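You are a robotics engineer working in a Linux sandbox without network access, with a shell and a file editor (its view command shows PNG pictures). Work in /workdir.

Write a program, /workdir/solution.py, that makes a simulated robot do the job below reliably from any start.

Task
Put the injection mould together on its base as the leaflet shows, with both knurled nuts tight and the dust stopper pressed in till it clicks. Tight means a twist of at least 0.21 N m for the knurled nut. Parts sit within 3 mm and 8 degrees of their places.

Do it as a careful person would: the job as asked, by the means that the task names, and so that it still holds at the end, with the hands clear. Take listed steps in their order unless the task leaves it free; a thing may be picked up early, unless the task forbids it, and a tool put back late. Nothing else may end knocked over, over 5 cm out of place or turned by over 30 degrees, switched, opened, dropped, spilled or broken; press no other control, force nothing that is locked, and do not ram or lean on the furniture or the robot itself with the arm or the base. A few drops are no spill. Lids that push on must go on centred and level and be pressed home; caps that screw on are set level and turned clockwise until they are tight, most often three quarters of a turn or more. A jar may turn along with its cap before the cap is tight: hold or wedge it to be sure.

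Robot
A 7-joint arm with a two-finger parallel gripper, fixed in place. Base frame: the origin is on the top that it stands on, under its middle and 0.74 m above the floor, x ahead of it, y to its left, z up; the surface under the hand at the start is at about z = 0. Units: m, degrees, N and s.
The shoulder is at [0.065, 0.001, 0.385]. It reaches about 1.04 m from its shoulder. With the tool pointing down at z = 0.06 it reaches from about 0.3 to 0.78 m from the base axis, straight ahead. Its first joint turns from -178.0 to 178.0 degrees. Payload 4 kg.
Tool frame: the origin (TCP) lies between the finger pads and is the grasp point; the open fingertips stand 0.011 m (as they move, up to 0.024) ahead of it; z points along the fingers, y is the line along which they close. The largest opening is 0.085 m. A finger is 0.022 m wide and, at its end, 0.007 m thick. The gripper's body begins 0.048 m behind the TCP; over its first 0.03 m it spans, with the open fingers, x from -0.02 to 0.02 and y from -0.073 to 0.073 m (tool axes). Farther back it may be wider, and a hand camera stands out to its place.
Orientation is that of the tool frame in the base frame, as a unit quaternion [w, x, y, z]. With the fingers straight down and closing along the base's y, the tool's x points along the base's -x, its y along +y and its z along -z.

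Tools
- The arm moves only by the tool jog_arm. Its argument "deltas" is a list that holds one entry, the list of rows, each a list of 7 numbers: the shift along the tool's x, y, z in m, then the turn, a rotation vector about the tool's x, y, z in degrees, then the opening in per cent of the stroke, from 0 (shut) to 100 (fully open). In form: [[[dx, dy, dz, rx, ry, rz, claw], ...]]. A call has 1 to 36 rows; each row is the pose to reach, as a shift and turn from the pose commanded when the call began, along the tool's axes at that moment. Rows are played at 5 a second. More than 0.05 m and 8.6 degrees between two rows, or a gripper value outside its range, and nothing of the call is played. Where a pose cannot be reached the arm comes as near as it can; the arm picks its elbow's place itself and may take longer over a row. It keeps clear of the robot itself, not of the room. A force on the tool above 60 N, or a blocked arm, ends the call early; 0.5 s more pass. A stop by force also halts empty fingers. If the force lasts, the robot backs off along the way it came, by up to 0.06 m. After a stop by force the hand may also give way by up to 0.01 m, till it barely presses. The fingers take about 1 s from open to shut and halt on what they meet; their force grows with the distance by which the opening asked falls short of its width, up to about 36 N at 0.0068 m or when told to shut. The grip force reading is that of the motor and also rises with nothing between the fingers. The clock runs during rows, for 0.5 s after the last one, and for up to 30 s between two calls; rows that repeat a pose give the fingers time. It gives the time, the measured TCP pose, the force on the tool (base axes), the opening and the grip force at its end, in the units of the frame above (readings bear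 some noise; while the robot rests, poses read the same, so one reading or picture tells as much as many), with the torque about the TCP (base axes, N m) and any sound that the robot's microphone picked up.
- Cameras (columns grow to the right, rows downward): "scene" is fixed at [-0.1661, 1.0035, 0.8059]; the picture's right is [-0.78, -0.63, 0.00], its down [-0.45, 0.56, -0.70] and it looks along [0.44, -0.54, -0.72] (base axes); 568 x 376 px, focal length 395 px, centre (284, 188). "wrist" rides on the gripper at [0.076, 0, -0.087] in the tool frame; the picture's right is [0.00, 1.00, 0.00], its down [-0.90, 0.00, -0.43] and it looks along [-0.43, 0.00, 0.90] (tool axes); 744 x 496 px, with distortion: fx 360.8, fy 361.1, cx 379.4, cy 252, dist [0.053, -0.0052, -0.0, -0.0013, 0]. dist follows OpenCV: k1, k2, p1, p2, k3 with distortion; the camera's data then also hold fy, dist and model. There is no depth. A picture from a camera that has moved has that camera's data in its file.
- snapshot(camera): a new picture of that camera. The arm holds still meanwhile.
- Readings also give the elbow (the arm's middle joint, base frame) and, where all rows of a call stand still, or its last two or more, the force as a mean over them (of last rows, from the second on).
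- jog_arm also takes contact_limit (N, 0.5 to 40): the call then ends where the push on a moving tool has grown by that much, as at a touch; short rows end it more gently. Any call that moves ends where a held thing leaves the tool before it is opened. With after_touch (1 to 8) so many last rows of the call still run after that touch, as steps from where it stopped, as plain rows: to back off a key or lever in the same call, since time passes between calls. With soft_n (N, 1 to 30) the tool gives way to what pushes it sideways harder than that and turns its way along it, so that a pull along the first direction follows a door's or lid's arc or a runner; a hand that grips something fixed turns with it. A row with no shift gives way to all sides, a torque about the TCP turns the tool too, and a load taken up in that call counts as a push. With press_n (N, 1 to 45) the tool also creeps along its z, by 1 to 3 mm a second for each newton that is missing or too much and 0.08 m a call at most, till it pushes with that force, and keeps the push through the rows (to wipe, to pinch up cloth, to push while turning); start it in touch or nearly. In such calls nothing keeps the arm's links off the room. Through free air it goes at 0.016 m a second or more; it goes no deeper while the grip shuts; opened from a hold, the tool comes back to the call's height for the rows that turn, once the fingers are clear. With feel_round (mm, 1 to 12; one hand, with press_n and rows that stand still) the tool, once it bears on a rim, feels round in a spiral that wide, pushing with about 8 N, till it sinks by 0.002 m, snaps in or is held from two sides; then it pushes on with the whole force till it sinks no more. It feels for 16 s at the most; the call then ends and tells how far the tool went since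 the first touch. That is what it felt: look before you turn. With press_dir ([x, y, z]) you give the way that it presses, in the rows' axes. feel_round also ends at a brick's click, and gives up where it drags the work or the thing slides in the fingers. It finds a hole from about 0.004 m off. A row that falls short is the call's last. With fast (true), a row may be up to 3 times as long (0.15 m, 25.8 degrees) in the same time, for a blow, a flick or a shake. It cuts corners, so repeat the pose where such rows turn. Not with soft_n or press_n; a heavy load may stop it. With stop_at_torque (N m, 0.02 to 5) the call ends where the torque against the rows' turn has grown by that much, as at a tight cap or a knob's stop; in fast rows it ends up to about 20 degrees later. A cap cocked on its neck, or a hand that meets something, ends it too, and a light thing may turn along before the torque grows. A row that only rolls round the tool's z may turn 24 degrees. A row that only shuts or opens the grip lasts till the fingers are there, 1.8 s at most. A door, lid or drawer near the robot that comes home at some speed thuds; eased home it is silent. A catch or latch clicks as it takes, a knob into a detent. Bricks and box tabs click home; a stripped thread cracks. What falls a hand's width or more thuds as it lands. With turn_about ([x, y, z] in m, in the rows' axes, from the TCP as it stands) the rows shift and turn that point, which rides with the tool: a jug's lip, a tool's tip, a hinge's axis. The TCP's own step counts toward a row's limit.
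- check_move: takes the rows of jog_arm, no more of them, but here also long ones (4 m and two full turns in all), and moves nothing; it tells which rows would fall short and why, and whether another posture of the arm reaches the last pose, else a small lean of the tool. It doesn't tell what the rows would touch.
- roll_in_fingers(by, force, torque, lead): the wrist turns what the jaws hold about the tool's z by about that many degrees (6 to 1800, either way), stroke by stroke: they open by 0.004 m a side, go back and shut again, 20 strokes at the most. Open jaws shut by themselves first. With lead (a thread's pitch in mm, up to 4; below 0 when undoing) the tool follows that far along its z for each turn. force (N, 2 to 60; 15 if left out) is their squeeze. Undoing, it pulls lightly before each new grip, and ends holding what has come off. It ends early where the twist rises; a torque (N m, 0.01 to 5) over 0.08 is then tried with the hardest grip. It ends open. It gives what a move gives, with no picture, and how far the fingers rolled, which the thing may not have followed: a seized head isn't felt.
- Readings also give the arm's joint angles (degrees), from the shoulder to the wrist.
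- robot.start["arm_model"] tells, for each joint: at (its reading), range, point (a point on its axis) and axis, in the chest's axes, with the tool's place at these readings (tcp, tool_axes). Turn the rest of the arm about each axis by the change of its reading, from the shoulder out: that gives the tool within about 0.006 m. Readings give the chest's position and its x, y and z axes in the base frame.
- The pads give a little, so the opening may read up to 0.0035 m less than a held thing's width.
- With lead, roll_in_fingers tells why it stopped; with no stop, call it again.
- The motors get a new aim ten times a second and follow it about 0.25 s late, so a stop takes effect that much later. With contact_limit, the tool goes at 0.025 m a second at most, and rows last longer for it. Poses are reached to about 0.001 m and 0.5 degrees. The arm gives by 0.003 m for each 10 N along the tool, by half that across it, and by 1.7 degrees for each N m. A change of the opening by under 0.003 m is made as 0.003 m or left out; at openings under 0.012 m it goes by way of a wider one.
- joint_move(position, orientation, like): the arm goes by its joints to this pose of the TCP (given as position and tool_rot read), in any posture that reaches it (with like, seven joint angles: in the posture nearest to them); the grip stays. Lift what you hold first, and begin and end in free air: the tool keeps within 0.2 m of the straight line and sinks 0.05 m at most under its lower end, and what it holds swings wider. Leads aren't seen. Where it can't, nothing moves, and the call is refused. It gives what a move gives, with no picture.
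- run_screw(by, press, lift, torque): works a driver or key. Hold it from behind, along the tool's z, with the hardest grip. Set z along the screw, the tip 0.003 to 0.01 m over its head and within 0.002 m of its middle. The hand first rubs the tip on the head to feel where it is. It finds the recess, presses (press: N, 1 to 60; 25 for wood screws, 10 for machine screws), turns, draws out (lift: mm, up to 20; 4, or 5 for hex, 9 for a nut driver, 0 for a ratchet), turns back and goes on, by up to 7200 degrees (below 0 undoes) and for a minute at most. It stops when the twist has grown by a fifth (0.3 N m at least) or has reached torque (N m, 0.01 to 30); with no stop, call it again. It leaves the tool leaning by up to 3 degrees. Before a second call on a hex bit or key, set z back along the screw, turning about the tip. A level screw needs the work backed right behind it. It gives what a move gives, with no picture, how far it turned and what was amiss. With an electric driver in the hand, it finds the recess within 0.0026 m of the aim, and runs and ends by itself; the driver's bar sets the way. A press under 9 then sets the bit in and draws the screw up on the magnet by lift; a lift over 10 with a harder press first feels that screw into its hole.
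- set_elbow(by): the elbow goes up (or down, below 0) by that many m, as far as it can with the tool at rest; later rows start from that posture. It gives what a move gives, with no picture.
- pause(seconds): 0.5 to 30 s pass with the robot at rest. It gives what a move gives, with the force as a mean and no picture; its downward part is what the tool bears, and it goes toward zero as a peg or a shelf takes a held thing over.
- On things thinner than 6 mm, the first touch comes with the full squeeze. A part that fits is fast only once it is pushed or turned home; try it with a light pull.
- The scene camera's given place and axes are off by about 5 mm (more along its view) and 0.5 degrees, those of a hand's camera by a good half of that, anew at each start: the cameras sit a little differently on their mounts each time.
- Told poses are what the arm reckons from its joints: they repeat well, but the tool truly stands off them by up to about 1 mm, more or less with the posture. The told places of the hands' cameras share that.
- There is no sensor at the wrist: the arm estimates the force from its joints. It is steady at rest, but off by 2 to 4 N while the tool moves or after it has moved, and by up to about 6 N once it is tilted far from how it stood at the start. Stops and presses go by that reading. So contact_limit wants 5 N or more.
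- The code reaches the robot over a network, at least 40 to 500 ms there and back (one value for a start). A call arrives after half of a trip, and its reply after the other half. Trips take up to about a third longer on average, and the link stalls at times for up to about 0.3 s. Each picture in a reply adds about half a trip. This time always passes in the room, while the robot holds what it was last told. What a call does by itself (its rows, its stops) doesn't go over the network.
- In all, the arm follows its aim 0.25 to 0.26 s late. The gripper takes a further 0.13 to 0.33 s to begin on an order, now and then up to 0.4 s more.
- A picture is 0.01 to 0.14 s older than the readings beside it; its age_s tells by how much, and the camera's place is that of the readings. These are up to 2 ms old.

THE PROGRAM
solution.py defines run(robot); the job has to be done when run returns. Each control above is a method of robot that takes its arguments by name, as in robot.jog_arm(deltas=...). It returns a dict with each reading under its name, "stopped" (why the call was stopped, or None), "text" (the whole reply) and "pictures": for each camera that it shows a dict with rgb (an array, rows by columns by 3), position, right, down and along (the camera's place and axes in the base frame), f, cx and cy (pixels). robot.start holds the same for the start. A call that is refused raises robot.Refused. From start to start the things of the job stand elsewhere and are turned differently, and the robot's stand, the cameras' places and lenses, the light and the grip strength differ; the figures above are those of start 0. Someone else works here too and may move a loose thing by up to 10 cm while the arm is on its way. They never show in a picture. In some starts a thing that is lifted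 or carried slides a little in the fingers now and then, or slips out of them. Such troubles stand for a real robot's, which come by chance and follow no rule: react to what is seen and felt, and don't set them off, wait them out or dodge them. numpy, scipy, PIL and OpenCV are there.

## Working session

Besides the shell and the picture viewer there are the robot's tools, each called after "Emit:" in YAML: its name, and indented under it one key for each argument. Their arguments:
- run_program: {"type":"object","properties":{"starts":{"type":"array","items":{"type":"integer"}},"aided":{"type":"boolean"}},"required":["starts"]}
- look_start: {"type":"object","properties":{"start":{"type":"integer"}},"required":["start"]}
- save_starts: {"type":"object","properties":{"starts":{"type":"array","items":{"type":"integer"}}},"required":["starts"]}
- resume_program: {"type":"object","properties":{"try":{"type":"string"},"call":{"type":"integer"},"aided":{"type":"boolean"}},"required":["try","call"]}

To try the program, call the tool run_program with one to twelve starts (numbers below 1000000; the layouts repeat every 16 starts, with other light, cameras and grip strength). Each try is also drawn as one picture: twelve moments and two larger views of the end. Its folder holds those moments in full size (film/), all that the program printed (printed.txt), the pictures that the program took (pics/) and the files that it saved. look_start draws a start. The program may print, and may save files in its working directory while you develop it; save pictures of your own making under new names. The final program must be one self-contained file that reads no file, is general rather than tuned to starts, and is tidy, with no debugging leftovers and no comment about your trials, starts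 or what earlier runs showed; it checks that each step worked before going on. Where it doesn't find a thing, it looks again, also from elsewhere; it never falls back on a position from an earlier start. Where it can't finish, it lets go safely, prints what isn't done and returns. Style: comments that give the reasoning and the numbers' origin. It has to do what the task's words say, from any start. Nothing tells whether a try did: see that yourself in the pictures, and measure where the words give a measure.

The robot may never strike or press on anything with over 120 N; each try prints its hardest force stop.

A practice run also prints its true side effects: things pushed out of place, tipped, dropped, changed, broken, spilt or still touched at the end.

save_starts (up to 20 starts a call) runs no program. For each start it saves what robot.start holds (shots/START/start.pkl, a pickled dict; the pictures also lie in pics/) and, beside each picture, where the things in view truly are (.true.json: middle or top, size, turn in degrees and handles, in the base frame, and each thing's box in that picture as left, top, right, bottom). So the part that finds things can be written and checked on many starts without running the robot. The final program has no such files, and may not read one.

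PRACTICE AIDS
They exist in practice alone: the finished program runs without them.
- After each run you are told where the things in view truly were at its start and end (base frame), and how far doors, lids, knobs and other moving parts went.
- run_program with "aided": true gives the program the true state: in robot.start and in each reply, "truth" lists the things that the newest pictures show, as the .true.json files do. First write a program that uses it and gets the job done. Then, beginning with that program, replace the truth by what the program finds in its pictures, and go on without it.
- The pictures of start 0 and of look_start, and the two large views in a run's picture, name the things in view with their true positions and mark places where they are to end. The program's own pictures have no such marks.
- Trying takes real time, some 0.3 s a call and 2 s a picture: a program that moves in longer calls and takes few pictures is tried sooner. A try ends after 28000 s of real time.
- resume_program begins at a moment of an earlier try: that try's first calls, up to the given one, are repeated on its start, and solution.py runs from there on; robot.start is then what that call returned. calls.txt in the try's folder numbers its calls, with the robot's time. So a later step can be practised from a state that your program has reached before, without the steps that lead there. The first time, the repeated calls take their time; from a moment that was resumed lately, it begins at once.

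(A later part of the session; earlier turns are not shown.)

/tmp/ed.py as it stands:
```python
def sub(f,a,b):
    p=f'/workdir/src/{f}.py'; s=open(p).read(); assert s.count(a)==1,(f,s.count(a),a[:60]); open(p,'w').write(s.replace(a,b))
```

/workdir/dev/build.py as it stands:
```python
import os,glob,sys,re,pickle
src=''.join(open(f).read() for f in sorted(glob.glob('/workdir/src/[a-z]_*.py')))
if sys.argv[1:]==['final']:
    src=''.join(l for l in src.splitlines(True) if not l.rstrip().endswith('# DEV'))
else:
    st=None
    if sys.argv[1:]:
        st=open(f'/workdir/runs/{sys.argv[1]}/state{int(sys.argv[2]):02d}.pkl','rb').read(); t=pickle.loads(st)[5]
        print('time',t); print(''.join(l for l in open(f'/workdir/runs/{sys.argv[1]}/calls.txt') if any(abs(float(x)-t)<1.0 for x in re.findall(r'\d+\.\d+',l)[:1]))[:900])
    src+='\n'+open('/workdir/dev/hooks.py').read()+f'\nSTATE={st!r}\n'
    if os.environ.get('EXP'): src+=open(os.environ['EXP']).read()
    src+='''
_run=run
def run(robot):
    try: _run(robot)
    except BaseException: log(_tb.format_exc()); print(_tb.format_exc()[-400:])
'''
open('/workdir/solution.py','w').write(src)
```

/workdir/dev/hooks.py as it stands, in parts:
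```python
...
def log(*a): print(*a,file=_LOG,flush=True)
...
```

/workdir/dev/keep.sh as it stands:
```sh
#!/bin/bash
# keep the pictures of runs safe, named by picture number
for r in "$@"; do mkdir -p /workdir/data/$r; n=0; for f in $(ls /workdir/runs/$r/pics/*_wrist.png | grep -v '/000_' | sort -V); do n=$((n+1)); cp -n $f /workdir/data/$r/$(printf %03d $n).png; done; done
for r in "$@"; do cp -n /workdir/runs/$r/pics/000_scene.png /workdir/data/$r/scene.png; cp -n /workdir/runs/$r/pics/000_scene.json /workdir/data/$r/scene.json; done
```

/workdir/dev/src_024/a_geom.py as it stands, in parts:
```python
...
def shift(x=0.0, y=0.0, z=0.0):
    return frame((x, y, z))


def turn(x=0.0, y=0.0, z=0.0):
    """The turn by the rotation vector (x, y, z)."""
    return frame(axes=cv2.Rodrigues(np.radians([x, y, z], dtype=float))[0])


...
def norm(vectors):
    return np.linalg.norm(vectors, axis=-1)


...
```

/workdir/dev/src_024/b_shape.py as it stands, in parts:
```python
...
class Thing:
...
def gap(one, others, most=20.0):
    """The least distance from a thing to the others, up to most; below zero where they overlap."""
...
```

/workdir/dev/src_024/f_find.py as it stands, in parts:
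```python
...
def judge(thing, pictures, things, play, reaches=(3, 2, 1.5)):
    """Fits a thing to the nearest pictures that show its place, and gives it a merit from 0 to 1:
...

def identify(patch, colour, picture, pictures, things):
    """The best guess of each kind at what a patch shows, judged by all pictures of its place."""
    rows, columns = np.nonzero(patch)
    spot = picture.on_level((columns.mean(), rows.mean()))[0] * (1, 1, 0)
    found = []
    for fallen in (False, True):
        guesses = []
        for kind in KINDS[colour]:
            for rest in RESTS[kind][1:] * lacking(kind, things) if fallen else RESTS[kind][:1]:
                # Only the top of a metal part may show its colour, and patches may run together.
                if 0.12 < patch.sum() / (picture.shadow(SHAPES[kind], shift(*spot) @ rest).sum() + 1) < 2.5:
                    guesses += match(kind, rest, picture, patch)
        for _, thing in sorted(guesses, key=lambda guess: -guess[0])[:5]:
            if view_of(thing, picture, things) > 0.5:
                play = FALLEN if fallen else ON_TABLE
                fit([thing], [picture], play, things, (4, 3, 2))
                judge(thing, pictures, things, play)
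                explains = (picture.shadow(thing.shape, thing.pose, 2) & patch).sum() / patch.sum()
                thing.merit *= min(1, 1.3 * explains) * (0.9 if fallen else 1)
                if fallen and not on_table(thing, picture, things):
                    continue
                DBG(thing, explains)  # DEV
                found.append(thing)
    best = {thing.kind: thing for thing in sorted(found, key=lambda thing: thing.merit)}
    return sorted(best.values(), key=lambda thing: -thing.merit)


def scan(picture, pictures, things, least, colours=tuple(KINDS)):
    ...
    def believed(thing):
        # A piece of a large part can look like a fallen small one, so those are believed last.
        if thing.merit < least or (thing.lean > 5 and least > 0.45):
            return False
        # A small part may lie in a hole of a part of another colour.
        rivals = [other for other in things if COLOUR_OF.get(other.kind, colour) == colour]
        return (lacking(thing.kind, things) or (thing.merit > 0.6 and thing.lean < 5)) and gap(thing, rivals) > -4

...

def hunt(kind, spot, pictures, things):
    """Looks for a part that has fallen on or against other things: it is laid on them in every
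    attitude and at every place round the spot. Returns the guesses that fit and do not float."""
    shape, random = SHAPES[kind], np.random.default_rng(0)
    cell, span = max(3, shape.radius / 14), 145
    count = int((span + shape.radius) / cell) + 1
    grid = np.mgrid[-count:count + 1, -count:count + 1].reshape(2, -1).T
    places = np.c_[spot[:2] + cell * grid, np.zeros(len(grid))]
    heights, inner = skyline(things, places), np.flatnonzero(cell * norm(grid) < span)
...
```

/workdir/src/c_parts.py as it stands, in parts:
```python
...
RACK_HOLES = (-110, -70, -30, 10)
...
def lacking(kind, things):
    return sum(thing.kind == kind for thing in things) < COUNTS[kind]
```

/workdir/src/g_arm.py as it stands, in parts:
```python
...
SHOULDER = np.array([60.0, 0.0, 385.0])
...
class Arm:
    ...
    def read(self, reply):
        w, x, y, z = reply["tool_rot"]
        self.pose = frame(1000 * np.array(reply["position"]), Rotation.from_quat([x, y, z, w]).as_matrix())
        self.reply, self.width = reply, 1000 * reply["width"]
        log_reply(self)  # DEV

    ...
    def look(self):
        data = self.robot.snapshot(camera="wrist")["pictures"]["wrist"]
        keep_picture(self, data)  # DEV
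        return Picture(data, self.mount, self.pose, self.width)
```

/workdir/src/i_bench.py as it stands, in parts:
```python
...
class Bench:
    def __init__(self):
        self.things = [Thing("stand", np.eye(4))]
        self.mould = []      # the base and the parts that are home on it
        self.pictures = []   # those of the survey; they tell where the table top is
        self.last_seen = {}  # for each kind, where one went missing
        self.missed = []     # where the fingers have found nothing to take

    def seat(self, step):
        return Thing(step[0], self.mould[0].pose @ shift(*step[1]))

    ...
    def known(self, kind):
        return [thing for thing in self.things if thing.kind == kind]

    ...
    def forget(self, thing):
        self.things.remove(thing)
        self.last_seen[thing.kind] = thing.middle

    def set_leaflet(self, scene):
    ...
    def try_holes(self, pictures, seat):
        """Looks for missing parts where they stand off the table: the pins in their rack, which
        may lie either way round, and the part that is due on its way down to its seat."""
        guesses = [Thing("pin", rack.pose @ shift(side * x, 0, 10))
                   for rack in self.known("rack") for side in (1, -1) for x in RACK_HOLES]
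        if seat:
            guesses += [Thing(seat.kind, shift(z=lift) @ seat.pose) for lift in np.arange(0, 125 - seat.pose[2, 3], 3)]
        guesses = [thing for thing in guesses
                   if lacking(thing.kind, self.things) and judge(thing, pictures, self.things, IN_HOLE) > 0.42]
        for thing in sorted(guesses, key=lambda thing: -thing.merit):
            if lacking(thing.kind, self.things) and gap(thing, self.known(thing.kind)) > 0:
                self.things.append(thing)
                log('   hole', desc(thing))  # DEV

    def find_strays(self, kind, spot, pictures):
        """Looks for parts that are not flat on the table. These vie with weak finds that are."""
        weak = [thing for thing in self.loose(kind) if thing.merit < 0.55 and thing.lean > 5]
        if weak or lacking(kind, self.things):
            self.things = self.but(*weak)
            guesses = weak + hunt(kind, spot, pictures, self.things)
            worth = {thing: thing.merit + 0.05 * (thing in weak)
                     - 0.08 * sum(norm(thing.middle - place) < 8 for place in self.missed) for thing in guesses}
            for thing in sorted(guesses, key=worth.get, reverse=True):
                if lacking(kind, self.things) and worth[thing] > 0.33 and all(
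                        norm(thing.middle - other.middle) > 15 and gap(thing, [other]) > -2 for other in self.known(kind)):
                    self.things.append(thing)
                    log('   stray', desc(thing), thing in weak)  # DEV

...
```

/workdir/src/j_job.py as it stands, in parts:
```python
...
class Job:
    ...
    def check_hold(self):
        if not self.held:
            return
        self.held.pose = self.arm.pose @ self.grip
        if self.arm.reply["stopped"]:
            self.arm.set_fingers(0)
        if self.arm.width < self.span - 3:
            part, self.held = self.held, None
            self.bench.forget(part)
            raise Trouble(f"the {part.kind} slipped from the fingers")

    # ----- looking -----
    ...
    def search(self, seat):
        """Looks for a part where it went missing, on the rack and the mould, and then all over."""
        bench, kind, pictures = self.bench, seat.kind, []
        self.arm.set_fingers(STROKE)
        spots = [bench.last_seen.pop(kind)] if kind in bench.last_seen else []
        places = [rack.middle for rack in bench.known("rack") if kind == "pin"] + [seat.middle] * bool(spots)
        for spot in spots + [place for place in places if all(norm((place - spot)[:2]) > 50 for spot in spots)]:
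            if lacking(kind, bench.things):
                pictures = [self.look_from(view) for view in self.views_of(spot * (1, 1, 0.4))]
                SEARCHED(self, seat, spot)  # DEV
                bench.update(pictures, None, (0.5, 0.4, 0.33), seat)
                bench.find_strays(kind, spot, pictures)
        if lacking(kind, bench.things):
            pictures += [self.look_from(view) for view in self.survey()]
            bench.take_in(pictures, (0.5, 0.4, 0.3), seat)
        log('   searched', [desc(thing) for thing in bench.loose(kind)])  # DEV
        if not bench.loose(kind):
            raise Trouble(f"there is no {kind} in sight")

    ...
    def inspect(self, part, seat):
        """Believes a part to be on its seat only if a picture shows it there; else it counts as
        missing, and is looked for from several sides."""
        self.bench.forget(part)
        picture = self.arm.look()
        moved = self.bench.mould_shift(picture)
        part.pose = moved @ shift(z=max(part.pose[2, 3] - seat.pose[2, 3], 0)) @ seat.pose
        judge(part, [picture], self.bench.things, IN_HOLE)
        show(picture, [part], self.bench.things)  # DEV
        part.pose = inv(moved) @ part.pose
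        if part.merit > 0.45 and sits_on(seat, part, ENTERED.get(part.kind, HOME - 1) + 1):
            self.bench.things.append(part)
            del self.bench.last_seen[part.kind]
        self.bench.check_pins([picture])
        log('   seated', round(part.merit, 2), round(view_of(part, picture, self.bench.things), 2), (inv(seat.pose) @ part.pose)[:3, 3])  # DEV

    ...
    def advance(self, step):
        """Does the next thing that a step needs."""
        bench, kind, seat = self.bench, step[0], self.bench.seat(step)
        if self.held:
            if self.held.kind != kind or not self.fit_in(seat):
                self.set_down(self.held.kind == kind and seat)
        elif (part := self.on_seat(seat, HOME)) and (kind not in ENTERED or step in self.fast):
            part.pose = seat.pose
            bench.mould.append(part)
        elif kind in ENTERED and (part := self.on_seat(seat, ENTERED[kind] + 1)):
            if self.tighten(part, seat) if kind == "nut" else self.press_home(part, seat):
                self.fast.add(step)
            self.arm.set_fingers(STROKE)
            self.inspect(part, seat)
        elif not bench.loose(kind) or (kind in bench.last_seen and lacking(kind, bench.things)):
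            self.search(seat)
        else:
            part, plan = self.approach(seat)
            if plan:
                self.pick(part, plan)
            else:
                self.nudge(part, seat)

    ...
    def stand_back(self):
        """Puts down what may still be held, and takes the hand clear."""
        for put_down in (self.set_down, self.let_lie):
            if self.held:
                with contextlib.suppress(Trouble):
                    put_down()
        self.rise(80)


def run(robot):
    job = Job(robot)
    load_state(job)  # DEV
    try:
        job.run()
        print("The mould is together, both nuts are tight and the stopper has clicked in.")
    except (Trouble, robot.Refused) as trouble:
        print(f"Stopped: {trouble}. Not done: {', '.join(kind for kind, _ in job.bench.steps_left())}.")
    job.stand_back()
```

```bash
cd /workdir && cat > /tmp/e.py <<'E'
exec(open('dev/ed.py').read())
F='src/f_find.py'
sub(F,'''        # A piece of a large part can look like a fallen small one, so those are believed last.
        if thing.merit < least or (thing.lean > 5 and least > 0.45):
            return False
''','''        # A piece of a large part can look like a fallen small one, so those are believed last.
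        if thing.merit < least or (thing.lean > 5 and least > 0.45) or not at_hand(thing.middle):
            return False
''')
sub(F,'''def identify(patch,''','''def at_hand(place):
    """What lies behind the robot or far beyond its reach belongs to someone else's bench."""
    x, y, _ = place - SHOULDER
    return np.hypot(x, y) < 1150 and abs(np.degrees(np.arctan2(y, x))) < 130


def identify(patch,''')
sub(F,'''def hunt(kind,''','''def leaning_pins(holes, pictures, things):
    """Looks for pins that have dropped into these holes askew: their heads let them lean by 21 degrees."""
    guesses = [Thing("pin", hole @ turn(z=yaw) @ shift(z=2.5 + tip / 10) @ turn(y=tip) @ shift(z=-2.5))
               for hole in holes for tip in range(4, 25, 4) for yaw in np.arange(0, 360, 240 / tip)]
    return [thing for thing in guesses if judge(thing, pictures, things, (1, 1, 2, 4, 4, 1), (5, 3, 2, 1.5)) > 0.42]


def hunt(kind,''')
F='src/i_bench.py'
sub(F,'''        self.last_seen = {}  # for each kind, where one went missing
''','''        self.lost = []       # parts that have gone missing, as they were last seen
''')
sub(F,'''        self.last_seen[thing.kind] = thing.middle
''','''        self.lost.append(thing)

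    def last_seen(self, kind):
        return [thing.middle for thing in self.lost[::-1] if thing.kind == kind]

    def rack_holes(self):
        """The rack may lie either way round."""
        return [rack.pose @ shift(side * x, 0, 10) for rack in self.known("rack") for side in (1, -1) for x in RACK_HOLES]
''')
sub(F,'''        """Looks for missing parts where they stand off the table: the pins in their rack, which
        may lie either way round, and the part that is due on its way down to its seat."""
        guesses = [Thing("pin", rack.pose @ shift(side * x, 0, 10))
                   for rack in self.known("rack") for side in (1, -1) for x in RACK_HOLES]
''','''        """Looks for missing parts where they stand off the table: the pins in their rack, and the
        part that is due on its way down to its seat."""
        guesses = [Thing("pin", hole) for hole in self.rack_holes()]
''')
sub(F,'''    def find_strays(self, kind, spot, pictures):
        """Looks for parts that are not flat on the table. These vie with weak finds that are."""
''','''    def find_strays(self, seat, spot, pictures):
        """Looks for parts that are not flat on the table. These vie with weak finds that are."""
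        kind = seat.kind
''')
sub(F,'''            guesses = weak + hunt(kind, spot, pictures, self.things)
''','''            guesses = weak + hunt(kind, spot, pictures, self.things)
            if kind == "pin":
                holes = [hole for hole in (*self.rack_holes(), seat.pose) if norm(hole[:2, 3] - spot[:2]) < 130
                         and gap(Thing("pin", hole), self.known("pin")) > 0]
                guesses += leaning_pins(holes, pictures, self.things)
''')
F='src/j_job.py'
sub(F,'''        spots = [bench.last_seen.pop(kind)] if kind in bench.last_seen else []
        places = [rack.middle for rack in bench.known("rack") if kind == "pin"] + [seat.middle] * bool(spots)
        for spot in spots + [place for place in places if all(norm((place - spot)[:2]) > 50 for spot in spots)]:
            if lacking(kind, bench.things):
''','''        spots = bench.last_seen(kind)
        spots += [rack.middle for rack in bench.known("rack") if kind == "pin"] + [seat.middle] * bool(spots)
        for k, spot in enumerate(spots):
            if lacking(kind, bench.things) and all(norm((spot - other)[:2]) > 50 for other in spots[:k]):
''')
sub(F,'''                bench.find_strays(kind, spot, pictures)
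''','''                bench.find_strays(seat, spot, pictures)
''')
sub(F,'''        log('   searched', ''','''        bench.lost = [thing for thing in bench.lost if thing.kind != kind]
        log('   searched', ''')
sub(F,'''        self.bench.forget(part)
        picture = self.arm.look()
        moved''','''        self.bench.forget(part)
        picture = self.arm.look()
        moved''')
sub(F,'''            del self.bench.last_seen[part.kind]
''','''            self.bench.lost.remove(part)
''')
sub(F,'''(kind in bench.last_seen and lacking(kind, bench.things))''','''(bench.last_seen(kind) and lacking(kind, bench.things))''')
E
python /tmp/e.py; grep -n "last_seen\|find_strays" src/*.py dev/*.py
```

```text
src/i_bench.py:24:        self.last_seen = {}  # for each kind, where one went missing
src/i_bench.py:45:        self.last_seen[thing.kind] = thing.middle
src/i_bench.py:98:    def find_strays(self, kind, spot, pictures):
src/j_job.py:144:        spots = [bench.last_seen.pop(kind)] if kind in bench.last_seen else []
src/j_job.py:151:                bench.find_strays(kind, spot, pictures)
src/j_job.py:394:            del self.bench.last_seen[part.kind]
src/j_job.py:460:        elif not bench.loose(kind) or (kind in bench.last_seen and lacking(kind, bench.things)):Traceback (most recent call last):
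  File "/tmp/e.py", line 3, in <module>
    sub(F,'''        # A piece of a large part can look like a fallen small one, so those are believed last.
    ~~~^^^^^^^^^^^^^^^^^^^^^^^^^^^^^^^^^^^^^^^^^^^^^^^^^^^^^^^^^^^^^^^^^^^^^^^^^^^^^^^^^^^^^^^^^^^^^^^^^^^^^
            if thing.merit < least or (thing.lean > 5 and least > 0.45):
            ^^^^^^^^^^^^^^^^^^^^^^^^^^^^^^^^^^^^^^^^^^^^^^^^^^^^^^^^^^^^
    ...<3 lines>...
                return False
                ^^^^^^^^^^^^
    ''')
    ^^^^
  File "<string>", line 2, in sub
FileNotFoundError: [Errno 2] No such file or directory: '/workdir/src/src/f_find.py.py'
```

```bash
cd /workdir && cat dev/ed.py; sed -i "s#F='src/\(.*\)\.py'#F='\1'#" /tmp/e.py; python /tmp/e.py; grep -n "last_seen\|find_strays" src/*.py dev/*.py
```

```text
def sub(f,a,b):
    p=f'/workdir/src/{f}.py'; s=open(p).read(); assert s.count(a)==1,(f,s.count(a),a[:60]); open(p,'w').write(s.replace(a,b))
src/i_bench.py:47:    def last_seen(self, kind):
src/i_bench.py:104:    def find_strays(self, seat, spot, pictures):
src/j_job.py:144:        spots = bench.last_seen(kind)
src/j_job.py:151:                bench.find_strays(seat, spot, pictures)
src/j_job.py:461:        elif not bench.loose(kind) or (bench.last_seen(kind) and lacking(kind, bench.things)):
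```

```bash
cd /workdir && cat > /tmp/e.py <<'E'
exec(open('dev/ed.py').read())
F='j_job'
sub(F,'''        bench.lost = [thing for thing in bench.lost if thing.kind != kind]
''','')
sub(F,'''        spots = bench.last_seen(kind)
''','''        spots, bench.lost = bench.last_seen(kind), [thing for thing in bench.lost if thing.kind != kind]
''')
sub(F,'''    except (Trouble, robot.Refused) as trouble:
        print(f"Stopped''','''    except Exception as trouble:  # whatever went wrong, the hand must not be left holding a part
        print(f"Stopped''')
sub(F,'''                with contextlib.suppress(Trouble):
''','''                with contextlib.suppress(Trouble, self.robot.Refused):
''')
E
python /tmp/e.py; EXP=dev/x5.py python dev/build.py
```

```text
(no output)
```

Emit:
run_program:
  starts: [18,19,27,4,6,8]

```text
start 18: the program ran to its end; ended at 5076 s after 1391 calls; force stops 0; side effects: none; picture: runs/032_start18/film.png
truly, at the start (base frame, m): ejector plate middle [0.849, 0.207, 0.006], turned 91.0 degrees; retainer plate middle [0.464, 0.301, 0.005], turned 127.0 degrees; core plate middle [0.541, 0.388, 0.01], turned 154.0 degrees; cavity plate middle [0.684, 0.209, 0.009], turned -133.0 degrees; ejector pin middle [0.408, -0.052, 0.048], turned -128.0 degrees; ejector pin middle [0.383, -0.083, 0.048], turned -128.0 degrees; ejector pin middle [0.358, -0.114, 0.048], turned -128.0 degrees; ejector pin middle [0.334, -0.146, 0.048], turned -128.0 degrees; spacer block middle [0.674, 0.416, 0.026], turned 137.0 degrees; return spring middle [0.59, 0.13, 0.015], turned -173.0 degrees; core insert middle [0.246, -0.024, 0.01], turned -44.0 degrees; spacer block middle [0.582, 0.022, 0.026], turned -109.0 degrees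; return spring middle [0.54, -0.115, 0.015], turned 92.0 degrees; core insert middle [0.312, 0.017, 0.01], turned -62.0 degrees; sprue bush middle [0.48, -0.178, 0.017], turned 58.0 degrees; locating ring middle [0.405, -0.324, 0.006], turned -18.0 degrees
truly, at the end (base frame, m): ejector plate middle [0.465, 0.134, 0.026], turned -135.0 degrees; retainer plate middle [0.391, 0.198, 0.018], turned -165.0 degrees; core plate middle [0.541, 0.388, 0.01], turned 154.0 degrees; cavity plate middle [0.684, 0.209, 0.009], turned -133.0 degrees; ejector pin middle [0.459, 0.111, 0.064], turned -145.0 degrees; ejector pin middle [0.475, 0.067, 0.015], turned 178.0 degrees; ejector pin middle [0.444, 0.128, 0.064], turned -94.0 degrees; ejector pin middle [0.488, 0.14, 0.064], turned 52.0 degrees; spacer block middle [0.516, 0.184, 0.046], turned 42.0 degrees; return spring middle [0.59, 0.13, 0.015], turned -173.0 degrees; core insert middle [0.246, -0.024, 0.01], turned -44.0 degrees; spacer block middle [0.416, 0.084, 0.046], turned -133.0 degrees; return spring middle [0.54, -0.115, 0.015], turned 92.0 degrees; core insert middle [0.312, 0.017, 0.01], turned -62.0 degrees; sprue bush middle [0.48, -0.178, 0.017], turned 58.0 degrees; locating ring middle [0.405, -0.324, 0.006], turned -18.0 degrees
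Trying again: the spacer slipped from the fingers.
Trying again: the spacer slipped from the fingers.
Trying again: the spacer slipped from the fingers.
Trying again: the pin slipped from the fingers.
Trying again: the pin slipped from the fingers.
Trying again: the pin slipped from the fingers.
Trying again: there is no pin in sight.
Trying again: there is no pin in sight.
Trying again: the retainer slipped from the fingers.
Trying again: there is no retainer in sight.
Trying again: the pin is not where it seemed to be.
Trying again: the place for the pin is taken.
Trying again: the arm did not get there.
Trying again: something is in the way to the pin.
Trying again: there is no way to take hold of the pin.
Trying again: the fingers missed the pin.
Trying again: there is no pin in sight.
Trying again: the retainer is not where it seemed to be.
Trying again: there is no retainer in sight.
Trying again: there is no pin in sight.
Trying again: the pin slipped from the fingers.
Stopped: the pin could not be put in. Not done: pin, retainer, spring, spring, core, insert, insert, cavity, nut, nut, bush, ring, stopper.

start 19: the program ran to its end; ended at 2359 s after 742 calls; force stops 0; side effects: none; picture: runs/032_start19/film.png
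truly, at the start (base frame, m): ejector plate middle [0.498, 0.112, 0.006], turned -15.0 degrees; retainer plate middle [0.583, -0.223, 0.005], turned 2.0 degrees; core plate middle [0.289, -0.112, 0.01], turned -85.0 degrees; cavity plate middle [0.263, 0.116, 0.009], turned -35.0 degrees; ejector pin middle [0.61, -0.027, 0.048], turned -50.0 degrees; ejector pin middle [0.636, -0.058, 0.048], turned -50.0 degrees; ejector pin middle [0.662, -0.088, 0.048], turned -50.0 degrees; ejector pin middle [0.688, -0.119, 0.048], turned -50.0 degrees; spacer block middle [0.295, 0.208, 0.026], turned 105.0 degrees; return spring middle [0.494, -0.029, 0.015], turned 145.0 degrees; core insert middle [0.463, -0.3, 0.01], turned 8.0 degrees; spacer block middle [0.24, 0.014, 0.026], turned -33.0 degrees; return spring middle [0.791, -0.098, 0.015], turned -156.0 degrees; core insert middle [0.823, -0.253, 0.01], turned 166.0 degrees; sprue bush middle [0.694, -0.014, 0.017], turned 155.0 degrees; locating ring middle [0.549, -0.35, 0.006], turned 138.0 degrees
truly, at the end (base frame, m): ejector plate middle [0.432, -0.1, 0.026], turned -45.0 degrees; retainer plate middle [0.432, -0.1, 0.037], turned -45.0 degrees; core plate middle [0.433, -0.1, 0.082], turned -45.0 degrees; cavity plate middle [0.432, -0.1, 0.101], turned -45.0 degrees; spacer block middle [0.383, -0.05, 0.046], turned -45.0 degrees; spacer block middle [0.482, -0.149, 0.046], turned -45.0 degrees; sprue bush middle [0.433, -0.1, 0.109], turned 141.0 degrees; locating ring middle [0.432, -0.1, 0.116], turned 122.0 degrees; knurled nut middle [0.383, -0.05, 0.118], turned -13.0 degrees; knurled nut middle [0.482, -0.149, 0.118], turned -35.0 degrees; dust stopper middle [0.433, -0.1, 0.129], turned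 20.0 degrees; pin block middle [0.681, -0.111, 0.012], turned -50.0 degrees; leaflet middle [0.703, 0.172, 0.133], turned -45.0 degrees
Trying again: the pin slipped from the fingers.
Trying again: the insert slipped from the fingers.
Trying again: the insert is not where it seemed to be.
Trying again: the fingers missed the insert.
Trying again: the nut is no longer there.
The mould is together, both nuts are tight and the stopper has clicked in.

start 27: the program ran to its end; ended at 3817 s after 974 calls; force stops 0; side effects: none; picture: runs/032_start27/film.png
truly, at the start (base frame, m): ejector plate middle [0.22, 0.335, 0.006], turned 45.0 degrees; retainer plate middle [0.472, 0.242, 0.005], turned -8.0 degrees; core plate middle [0.347, -0.095, 0.01], turned 122.0 degrees; cavity plate middle [0.273, 0.188, 0.009], turned -12.0 degrees; ejector pin middle [0.626, 0.219, 0.048], turned -7.0 degrees; ejector pin middle [0.666, 0.214, 0.048], turned -7.0 degrees; ejector pin middle [0.705, 0.21, 0.048], turned -7.0 degrees; ejector pin middle [0.745, 0.205, 0.048], turned -7.0 degrees; spacer block middle [0.415, 0.378, 0.026], turned -60.0 degrees; return spring middle [0.387, 0.299, 0.015], turned 20.0 degrees; core insert middle [0.337, 0.289, 0.01], turned 77.0 degrees; spacer block middle [0.085, 0.29, 0.026], turned -159.0 degrees; return spring middle [0.76, 0.095, 0.015], turned 78.0 degrees; core insert middle [0.692, 0.298, 0.01], turned 12.0 degrees; sprue bush middle [0.575, 0.068, 0.012], turned 8.0 degrees; locating ring middle [0.857, 0.122, 0.006], turned 168.0 degrees
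truly, at the end (base frame, m): ejector plate middle [0.476, 0.135, 0.026], turned 0.0 degrees; retainer plate middle [0.476, 0.135, 0.037], turned 0.0 degrees; core plate middle [0.476, 0.134, 0.082], turned 180.0 degrees; cavity plate middle [0.476, 0.135, 0.101], turned 0.0 degrees; spacer block middle [0.406, 0.135, 0.046], turned -180.0 degrees; spacer block middle [0.546, 0.135, 0.046], turned -180.0 degrees; sprue bush middle [0.476, 0.135, 0.109], turned -162.0 degrees; locating ring middle [0.476, 0.135, 0.116], turned 123.0 degrees; knurled nut middle [0.406, 0.135, 0.118], turned -65.0 degrees; knurled nut middle [0.546, 0.135, 0.118], turned -57.0 degrees; dust stopper middle [0.476, 0.135, 0.129], turned -134.0 degrees; pin block middle [0.735, 0.206, 0.012], turned -6.0 degrees; leaflet middle [0.476, 0.519, 0.133], turned 0.0 degrees
Trying again: the ejector slipped from the fingers.
Trying again: the ejector is no longer there.
Trying again: something is in the way to the ejector.
Trying again: the pin slipped from the fingers.
Trying again: the insert slipped from the fingers.
Trying again: the nut slipped from the fingers.
Trying again: the bush slipped from the fingers.
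Trying again: the stopper slipped from the fingers.
The mould is together, both nuts are tight and the stopper has clicked in.

start 4: the program ran to its end; ended at 1716 s after 593 calls; force stops 0; side effects: none; picture: runs/032_start4/film.png
truly, at the start (base frame, m): ejector plate middle [0.257, 0.323, 0.006], turned -74.0 degrees; retainer plate middle [0.337, 0.113, 0.005], turned -12.0 degrees; core plate middle [0.274, -0.111, 0.01], turned 124.0 degrees; cavity plate middle [0.466, 0.182, 0.009], turned 133.0 degrees; ejector pin middle [0.644, -0.047, 0.048], turned -50.0 degrees; ejector pin middle [0.67, -0.078, 0.048], turned -50.0 degrees; ejector pin middle [0.696, -0.109, 0.048], turned -50.0 degrees; ejector pin middle [0.721, -0.139, 0.048], turned -50.0 degrees; spacer block middle [0.514, 0.032, 0.026], turned 76.0 degrees; return spring middle [0.574, 0.057, 0.015], turned 55.0 degrees; core insert middle [0.592, -0.27, 0.01], turned 80.0 degrees; spacer block middle [0.226, 0.049, 0.026], turned -171.0 degrees; return spring middle [0.506, -0.344, 0.015], turned 178.0 degrees; core insert middle [0.512, -0.467, 0.01], turned 143.0 degrees; sprue bush middle [0.539, -0.069, 0.017], turned -165.0 degrees; locating ring middle [0.69, -0.452, 0.006], turned -2.0 degrees
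truly, at the end (base frame, m): ejector plate middle [0.468, -0.135, 0.026], turned 135.0 degrees; retainer plate middle [0.468, -0.135, 0.037], turned -45.0 degrees; core plate middle [0.467, -0.135, 0.082], turned 135.0 degrees; cavity plate middle [0.467, -0.135, 0.101], turned 135.0 degrees; spacer block middle [0.517, -0.185, 0.046], turned -45.0 degrees; spacer block middle [0.418, -0.086, 0.046], turned 135.0 degrees; sprue bush middle [0.468, -0.135, 0.109], turned 165.0 degrees; locating ring middle [0.467, -0.135, 0.116], turned -17.0 degrees; knurled nut middle [0.517, -0.185, 0.118], turned 134.0 degrees; knurled nut middle [0.418, -0.086, 0.118], turned -63.0 degrees; dust stopper middle [0.468, -0.135, 0.129], turned 34.0 degrees; pin block middle [0.714, -0.131, 0.012], turned -50.0 degrees; leaflet middle [0.739, 0.136, 0.133], turned -45.0 degrees
Trying again: the pin slipped from the fingers.
The mould is together, both nuts are tight and the stopper has clicked in.

start 6: the program ran to its end; ended at 2781 s after 827 calls; force stops 0; side effects: none; picture: runs/032_start6/film.png
truly, at the start (base frame, m): ejector plate middle [0.301, 0.371, 0.006], turned -157.0 degrees; retainer plate middle [0.376, 0.275, 0.005], turned 127.0 degrees; core plate middle [0.197, 0.119, 0.01], turned -51.0 degrees; cavity plate middle [0.331, 0.149, 0.009], turned -27.0 degrees; ejector pin middle [0.468, 0.065, 0.048], turned -42.0 degrees; ejector pin middle [0.498, 0.038, 0.048], turned -42.0 degrees; ejector pin middle [0.528, 0.011, 0.048], turned -42.0 degrees; ejector pin middle [0.557, -0.015, 0.048], turned -42.0 degrees; spacer block middle [0.202, 0.286, 0.026], turned -148.0 degrees; return spring middle [0.344, -0.253,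 0.015], turned 28.0 degrees; core insert middle [0.522, -0.096, 0.01], turned -91.0 degrees; spacer block middle [0.174, -0.08, 0.026], turned 165.0 degrees; return spring middle [0.364, -0.14, 0.015], turned -67.0 degrees; core insert middle [0.318, -0.197, 0.01], turned -148.0 degrees; sprue bush middle [0.469, -0.208, 0.017], turned 64.0 degrees; locating ring middle [0.598, 0.053, 0.006], turned -132.0 degrees
truly, at the end (base frame, m): ejector plate middle [0.361, -0.03, 0.026], turned 135.0 degrees; retainer plate middle [0.361, -0.029, 0.037], turned -45.0 degrees; core plate middle [0.361, -0.028, 0.082], turned -45.0 degrees; cavity plate middle [0.361, -0.029, 0.101], turned -45.0 degrees; spacer block middle [0.312, 0.021, 0.046], turned 135.0 degrees; spacer block middle [0.411, -0.078, 0.046], turned 135.0 degrees; sprue bush middle [0.362, -0.029, 0.109], turned 124.0 degrees; locating ring middle [0.362, -0.029, 0.116], turned -177.0 degrees; knurled nut middle [0.312, 0.021, 0.118], turned -166.0 degrees; knurled nut middle [0.411, -0.078, 0.118], turned -145.0 degrees; dust stopper middle [0.362, -0.029, 0.129], turned 93.0 degrees; pin block middle [0.548, -0.006, 0.012], turned -42.0 degrees; leaflet middle [0.622, 0.246, 0.133], turned -45.0 degrees
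Trying again: the spacer slipped from the fingers.
Trying again: the pin slipped from the fingers.
Trying again: the pin slipped from the fingers.
Trying again: the retainer slipped from the fingers.
Trying again: the spring slipped from the fingers.
Trying again: the insert slipped from the fingers.
Trying again: the fingers missed the insert.
The mould is together, both nuts are tight and the stopper has clicked in.

start 8: the program ran to its end; ended at 3617 s after 784 calls; force stops 0; side effects: none; picture: runs/032_start8/film.png
truly, at the start (base frame, m): ejector plate middle [0.413, 0.161, 0.006], turned 11.0 degrees; retainer plate middle [0.521, 0.001, 0.005], turned 46.0 degrees; core plate middle [0.216, -0.158, 0.01], turned -57.0 degrees; cavity plate middle [0.266, 0.123, 0.009], turned -25.0 degrees; ejector pin middle [0.597, -0.08, 0.048], turned -20.0 degrees; ejector pin middle [0.634, -0.094, 0.048], turned -20.0 degrees; ejector pin middle [0.672, -0.107, 0.048], turned -20.0 degrees; ejector pin middle [0.71, -0.121, 0.048], turned -20.0 degrees; spacer block middle [0.157, 0.305, 0.026], turned 146.0 degrees; return spring middle [0.587, 0.104, 0.015], turned 63.0 degrees; core insert middle [0.445, 0.061, 0.01], turned 160.0 degrees; spacer block middle [0.383, 0.373, 0.026], turned 58.0 degrees; return spring middle [0.62, -0.216, 0.015], turned -155.0 degrees; core insert middle [0.452, -0.371, 0.01], turned -12.0 degrees; sprue bush middle [0.589, -0.011, 0.017], turned 172.0 degrees; locating ring middle [0.45, -0.269, 0.006], turned 22.0 degrees
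truly, at the end (base frame, m): ejector plate middle [0.432, -0.099, 0.026], turned -45.0 degrees; retainer plate middle [0.382, 0.271, 0.005], turned 30.0 degrees; core plate middle [0.216, -0.158, 0.01], turned -57.0 degrees; cavity plate middle [0.266, 0.123, 0.009], turned -25.0 degrees; ejector pin middle [0.454, -0.105, 0.064], turned -23.0 degrees; ejector pin middle [0.438, -0.121, 0.064], turned 0.0 degrees; ejector pin middle [0.45, -0.04, 0.005], turned -108.0 degrees; ejector pin middle [0.426, -0.078, 0.064], turned -27.0 degrees; spacer block middle [0.382, -0.05, 0.046], turned -44.0 degrees; return spring middle [0.587, 0.104, 0.015], turned 63.0 degrees; core insert middle [0.445, 0.061, 0.01], turned 160.0 degrees; spacer block middle [0.482, -0.149, 0.046], turned -45.0 degrees; return spring middle [0.62, -0.216, 0.015], turned -155.0 degrees; core insert middle [0.452, -0.371, 0.01], turned -12.0 degrees; sprue bush middle [0.589, -0.011, 0.017], turned 172.0 degrees; locating ring middle [0.45, -0.269, 0.006], turned 22.0 degrees
Trying again: the spacer slipped from the fingers.
Trying again: the ejector slipped from the fingers.
Trying again: the pin slipped from the fingers.
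Trying again: the fingers missed the pin.
Trying again: the fingers missed the pin.
Trying again: the pin slipped from the fingers.
Trying again: the fingers missed the pin.
Trying again: there is no way to take hold of the pin.
Trying again: the fingers missed the pin.
Trying again: there is no way to take hold of the pin.
Trying again: there is no way to take hold of the pin.
Trying again: there is no way to take hold of the pin.
Trying again: there is no way to take hold of the pin.
Trying again: the pin is not where it seemed to be.
Trying again: there is no way to take hold of the pin.
Trying again: there is no way to take hold of the pin.
Trying again: there is no way to take hold of the pin.
Stopped: the pin could not be put in. Not done: pin, retainer, spring, spring, core, insert, insert, cavity, nut, nut, bush, ring, stopper.
```

```bash
cd /workdir; dev/keep.sh $(ls runs | grep '^032'); grep -v '^      \.' runs/032_start8/log.txt | grep -v 'refit\|   mould\|   held\|   ends' | awk '/===== pin/{f=1} f' | cut -c1-170 | head -150
```

```text
===== pin (-20, -11, 26)
 plan pin       597.0  -79.5  48.3 yaw  -20 tilt   0 m 0.47 (array([543.23,  -8.39, 385.56,  -0.05,   0.  ,  39.49,   3.58]), 6, 18)
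   hole pin       634.3  -93.7  49.5 yaw  -20 tilt   0 m 0.54
 plan pin       596.6  -80.0  48.3 yaw  -20 tilt   0 m 0.63 (array([542.68,  -8.46, 385.56,  -0.05,   0.  ,  39.38,   3.65]), 6, 18)
   last look 0.55 0 0.68
   grasp 5.9 tilt 0
   down [ 1.48 -0.3   3.07] False
   felt [3.47 0.66 1.48] 
   seated 0.61 0.85 [ 0.14 -0.4   2.65]
===== pin (-20, 11, 26)
 plan pin       634.3  -93.7  49.5 yaw  -20 tilt   0 m 0.54 (array([578.04,  -9.34, 386.81,   0.14,   0.  ,  44.65,   4.4 ]), 6, 18)
 plan pin       634.8  -93.7  49.5 yaw  -20 tilt   0 m 0.60 (array([578.77,  -9.31, 386.8 ,   0.08,   0.  ,  44.79,   4.41]), 6, 18)
   last look 0.57 0 0.58
   grasp 5.9 tilt 0
   down [0.03 0.01 1.43] False
   seated 0.62 0.85 [-0.24  0.17  1.05]
===== pin (20, -11, 26)
 plan pin       671.9 -107.4  48.4 yaw  -20 tilt   0 m 0.49 (array([621.24,  -9.91, 385.66,  -0.13,   0.  ,  51.94,   5.16]), 6, 18)
 plan pin       671.8 -106.9  48.4 yaw  -20 tilt   0 m 0.60 (array([620.94,  -9.89, 385.66,  -0.08,   0.  ,  51.87,   5.1 ]), 6, 18)
   last look 0.55 0 0.56
   grasp 5.9 tilt 0
   DROP B pin [425. -77.  70.]
!! trouble the pin slipped from the fingers [426.  -77.  135.7] 594.4
   search pin [426. -77. 108.] pictures to 63 []
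   gone pin       709.2 -120.5  48.6 yaw  -20 tilt   0 m 0.34
   stray pin       418.9  -64.9  64.1 yaw  115 tilt  23 m 0.47 False
   search pin [ 700. -117.   12.] pictures to 66 []
   hole pin       709.6 -120.8  48.8 yaw  -20 tilt   0 m 0.56
   stray pin       418.9  -64.9  64.1 yaw  115 tilt  23 m 0.47 True
   searched ['pin       709.6 -120.8  48.8 yaw  -20 tilt   0 m 0.56', 'pin       418.9  -64.9  64.1 yaw  115 tilt  23 m 0.47']
 plan pin       418.9  -64.9  64.1 yaw  115 tilt  23 m 0.47 (array([362.68,  -9.83, 408.18,  -0.21,   0.  ,  17.16, -52.43]), 6, 18)
 plan pin       418.6  -64.9  64.1 yaw  115 tilt  23 m 0.36 (array([361.33,  -9.67, 408.17,  -0.4 ,   0.  ,  16.81, -50.64]), 6, 18)
   last look 0.8 0 0.33
   grasp 0.0 tilt 0
!! trouble the fingers missed the pin [417.7 -62.4 168.7] 747.3
   search pin [419. -65.  64.] pictures to 71 []
   stray pin       418.9  -64.3  64.5 yaw  115 tilt  24 m 0.46 False
   searched ['pin       709.6 -120.8  48.8 yaw  -20 tilt   0 m 0.56', 'pin       418.9  -64.3  64.5 yaw  115 tilt  24 m 0.46']
 plan pin       418.9  -64.3  64.5 yaw  115 tilt  24 m 0.46 (array([360.21,  -9.25, 408.55,  -1.04,   0.  ,  16.29, -52.97]), 6, 18)
 plan pin       418.5  -65.2  64.5 yaw  116 tilt  23 m 0.34 (array([362.54,  -9.97, 408.57,  -0.12,   0.  ,  17.26, -48.92]), 6, 18)
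   last look 0.8 0 0.32
   grasp 0.0 tilt 0
!! trouble the fingers missed the pin [417.5 -63.3 169.2] 854.0
   search pin [419. -65.  64.] pictures to 76 []
   stray pin       412.4  -62.3  58.0 yaw  137 tilt  40 m 0.56 False
   searched ['pin       709.6 -120.8  48.8 yaw  -20 tilt   0 m 0.56', 'pin       412.4  -62.3  58.0 yaw  137 tilt  40 m 0.56']
 plan pin       412.4  -62.3  58.0 yaw  137 tilt  40 m 0.56 (array([359.68, -10.25, 373.33,  -1.72,   0.  ,   9.05, -37.16]), 6, 18)
 plan pin       410.9  -60.9  58.0 yaw  136 tilt  39 m 0.54 (array([364.49, -10.85, 373.14,  -0.8 ,   0.  ,  10.93, -36.61]), 6, 18)
   last look 0.25 0 0.54
   grasp 5.9 tilt 1
!! trouble the pin slipped from the fingers [422.  -73.6  83.7] 968.6
   search pin [411. -61.  78.] pictures to 81 []
   stray pin       411.5  -61.1  63.5 yaw  133 tilt  27 m 0.45 False
   searched ['pin       709.6 -120.8  48.8 yaw  -20 tilt   0 m 0.56', 'pin       411.5  -61.1  63.5 yaw  133 tilt  27 m 0.45']
 plan pin       411.5  -61.1  63.5 yaw  133 tilt  27 m 0.45 (array([336.08,  -7.53, 406.64,  -2.69,   0.  ,   9.55, -34.92]), 6, 18)
 plan pin       411.5  -61.3  63.5 yaw  130 tilt  30 m 0.47 (array([357.17,  -9.93, 406.65,  -0.01,   0.  ,  16.28, -39.19]), 6, 18)
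   last look 0.85 0 0.46
   grasp 0.0 tilt 0
!! trouble the fingers missed the pin [411.2 -61.5 167.1] 1068.8
   search pin [413. -62.  63.] pictures to 86 []
   search pin [ 701. -117.   13.] pictures to 89 []
   searched ['pin       709.6 -120.8  48.8 yaw  -20 tilt   0 m 0.52']
 plan pin       709.6 -120.8  48.8 yaw  -20 tilt   0 m 0.52 (array([661.1 , -10.38, 386.12,  -0.62,   0.  ,  59.71,   6.1 ]), 6, 18)
 plan pin       709.7 -120.7  48.8 yaw  -20 tilt   0 m 0.58 (array([661.28, -10.41, 386.12,  -0.42,   0.  ,  59.76,   5.96]), 6, 18)
   last look 0.55 0 0.52
   grasp 5.9 tilt 0
   down [ 3.39 -2.5   8.74] False
   felt [ 3.44 -2.41  5.83] 
   felt [ 6.2  -3.88  5.93] 
   down [ 3.05 -1.4  12.9 ] False
   felt [12.28  0.05  8.3 ] 
   down [ 2.86 -2.31 12.96] False
   felt [ 1.7  -1.    7.05] 
   felt [5.42 0.24 6.17] 
   set down 1.1 pin       335.9 -276.3  39.0 yaw  -45 tilt   0 m 0.58
 plan pin       335.6 -274.5  38.0 yaw  -45 tilt   0 m 0.58 (array([389.85, -44.63, 375.34,  -0.31,   0.  ,  16.27,  -0.26]), 6, 18)
 plan pin       335.4 -274.6  38.0 yaw  -45 tilt   0 m 0.59 (array([389.73, -44.7 , 375.34,  -0.26,   0.  ,  16.25,  -0.23]), 6, 18)
   last look 1.0 0 0.56
   grasp 5.9 tilt 0
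   down [ 0.06 -0.34 12.19] False
   felt [ 0.71  2.36 11.9 ] 
   down [ 0.18 -0.2  -0.67] False
   seated 0.46 0.57 [-0.1   0.12 -0.29]
===== pin (20, 11, 26)
   search pin [ 700. -117.   13.] pictures to 124 []
   stray pin       440.1  -29.8   4.8 yaw  -42 tilt  91 m 0.39 True
   searched ['pin       440.1  -29.8   4.8 yaw  -42 tilt  91 m 0.39']
 plan retainer  520.6    1.7   4.3 yaw   45 tilt   0 m 0.72 (array([458.67,   0.06, 331.58,   0.23,   0.  ,  20.72,  44.88]), 56, 68)
 plan retainer  520.3    1.0   4.4 yaw   45 tilt   0 m 0.78 (array([458.85,   0.02, 331.7 ,   0.16,   0.  ,  20.83,  45.31]), 56, 68)
   last look 1.0 0 0.77
   grasp 56.1 tilt 0
   set down 0.1 retainer  381.0  270.0   5.1 yaw   30 tilt   0 m 0.79
 plan pin       440.1  -29.8   5.2 yaw  -41 tilt  91 m 0.35 None
 plan pin       439.1  -29.3   5.4 yaw  -41 tilt  91 m 0.33 None
!! trouble there is no way to take hold of the pin [440.7 -30.6 194.7] 1838.0
   search pin [439. -29.   5.] pictures to 132 []
   stray pin       449.6  -39.0   7.7 yaw  123 tilt  88 m 0.53 False
   searched ['pin       449.6  -39.0   7.7 yaw  123 tilt  88 m 0.53']
 plan pin       449.6  -39.0   7.7 yaw  123 tilt  88 m 0.53 (array([391.87,  -2.25, 340.29,   2.43,   0.  ,  11.56,  86.9 ]), 6, np.float64(65.66291674535306))
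 plan pin       450.1  -38.2   7.4 yaw  122 tilt  88 m 0.56 (array([392.69,  -1.86, 339.79,   2.09,   0.  ,  11.61,  86.02]), 6, np.float64(65.67511583649298))
   last look 1.0 0 0.53
   grasp 0.0 tilt 2
!! trouble the fingers missed the pin [453.   -4.5 100.7] 2000.4
   search pin [451. -39.   7.] pictures to 137 []
   stray pin       450.5  -39.8   7.1 yaw  -49 tilt  98 m 0.50 False
   searched ['pin       450.5  -39.8   7.1 yaw  -49 tilt  98 m 0.50']
 plan pin       450.5  -39.8   7.1 yaw  -49 tilt  98 m 0.50 None
 plan pin       450.2  -40.1   7.7 yaw  -48 tilt  98 m 0.54 None
!! trouble there is no way to take hold of the pin [450.7 -39.6 196.8] 2090.0
   search pin [450. -40.   8.] pictures to 141 []
   stray pin       449.9  -40.0   4.7 yaw  -49 tilt  96 m 0.46 True
   searched ['pin       449.9  -40.0   4.7 yaw  -49 tilt  96 m 0.46']
 plan pin       449.9  -40.0   4.7 yaw  -49 tilt  96 m 0.46 None
 plan pin       450.0  -39.6   6.8 yaw  -49 tilt  96 m 0.56 None
!! trouble there is no way to take hold of the pin [450.  -39.9 194.2] 2207.6
   search pin [450. -40.   7.] pictures to 145 []
   search pin [ 700. -117.   13.] pictures to 148 []
   search pin [410. -93.  64.] pictures to 151 []
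   searched ['pin       449.8  -40.1   4.7 yaw  -50 tilt  96 m 0.44']
 plan pin       449.8  -40.1   4.7 yaw  -50 tilt  96 m 0.44 None
 plan pin       450.1  -39.5   6.4 yaw  -50 tilt  96 m 0.56 None
!! trouble there is no way to take hold of the pin [449.9 -39.9 194.6] 2460.5
   search pin [450. -40.   6.] pictures to 165 []
   search pin [ 700. -117.   13.] pictures to 168 []
   search pin [410. -93.  64.] pictures to 171 []
   searched ['pin       450.2  -39.4   4.8 yaw  -52 tilt  94 m 0.40']
 plan pin       450.2  -39.4   4.8 yaw  -52 tilt  94 m 0.40 None
 plan pin       450.3  -39.5   6.2 yaw  -50 tilt  95 m 0.54 None
!! trouble there is no way to take hold of the pin [450.6 -39.  194.6] 2710.9
   search pin [450. -39.   6.] pictures to 185 []
   search pin [ 700. -117.   12.] pictures to 188 []
   search pin [410. -93.  64.] pictures to 191 []
   stray pin       430.1  -72.8  25.4 yaw   35 tilt  93 m 0.52 False
   searched ['pin       430.1  -72.8  25.4 yaw   35 tilt  93 m 0.52']
 plan pin       430.1  -72.8  25.4 yaw   35 tilt  93 m 0.52 (array([587.67,   9.22, 249.86,  -4.  ,  21.4 ,  80.34,  20.55]), 6, 12)
   gone pin       431.1  -73.2  25.4 yaw   32 tilt  92 m 0.21
!! trouble the pin is not where it seemed to be [497.9 -18.9  93.7] 2932.8
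   search pin [431. -73.  25.] pictures to 195 []
   search pin [ 700. -117.   12.] pictures to 198 []
   stray pin       438.0  -28.9   4.8 yaw  -43 tilt  93 m 0.45 True
   searched ['pin       438.0  -28.9   4.8 yaw  -43 tilt  93 m 0.45']
 plan pin       438.0  -28.9   4.8 yaw  -43 tilt  93 m 0.45 None
 plan pin       437.3  -27.6   5.0 yaw  -41 tilt  93 m 0.35 None
!! trouble there is no way to take hold of the pin [438.3 -28.5 196. ] 3074.8
   search pin [437. -28.   5.] pictures to 202 []
   search pin [ 700. -117.   12.] pictures to 205 []
   search pin [410. -93.  64.] pictures to 208 []
   searched ['pin       450.4  -39.0   4.8 yaw  -51 tilt  94 m 0.42']
 plan pin       450.4  -39.0   4.8 yaw  -51 tilt  94 m 0.42 None
 plan pin       450.2  -39.5   6.1 yaw  -50 tilt  95 m 0.60 None
```

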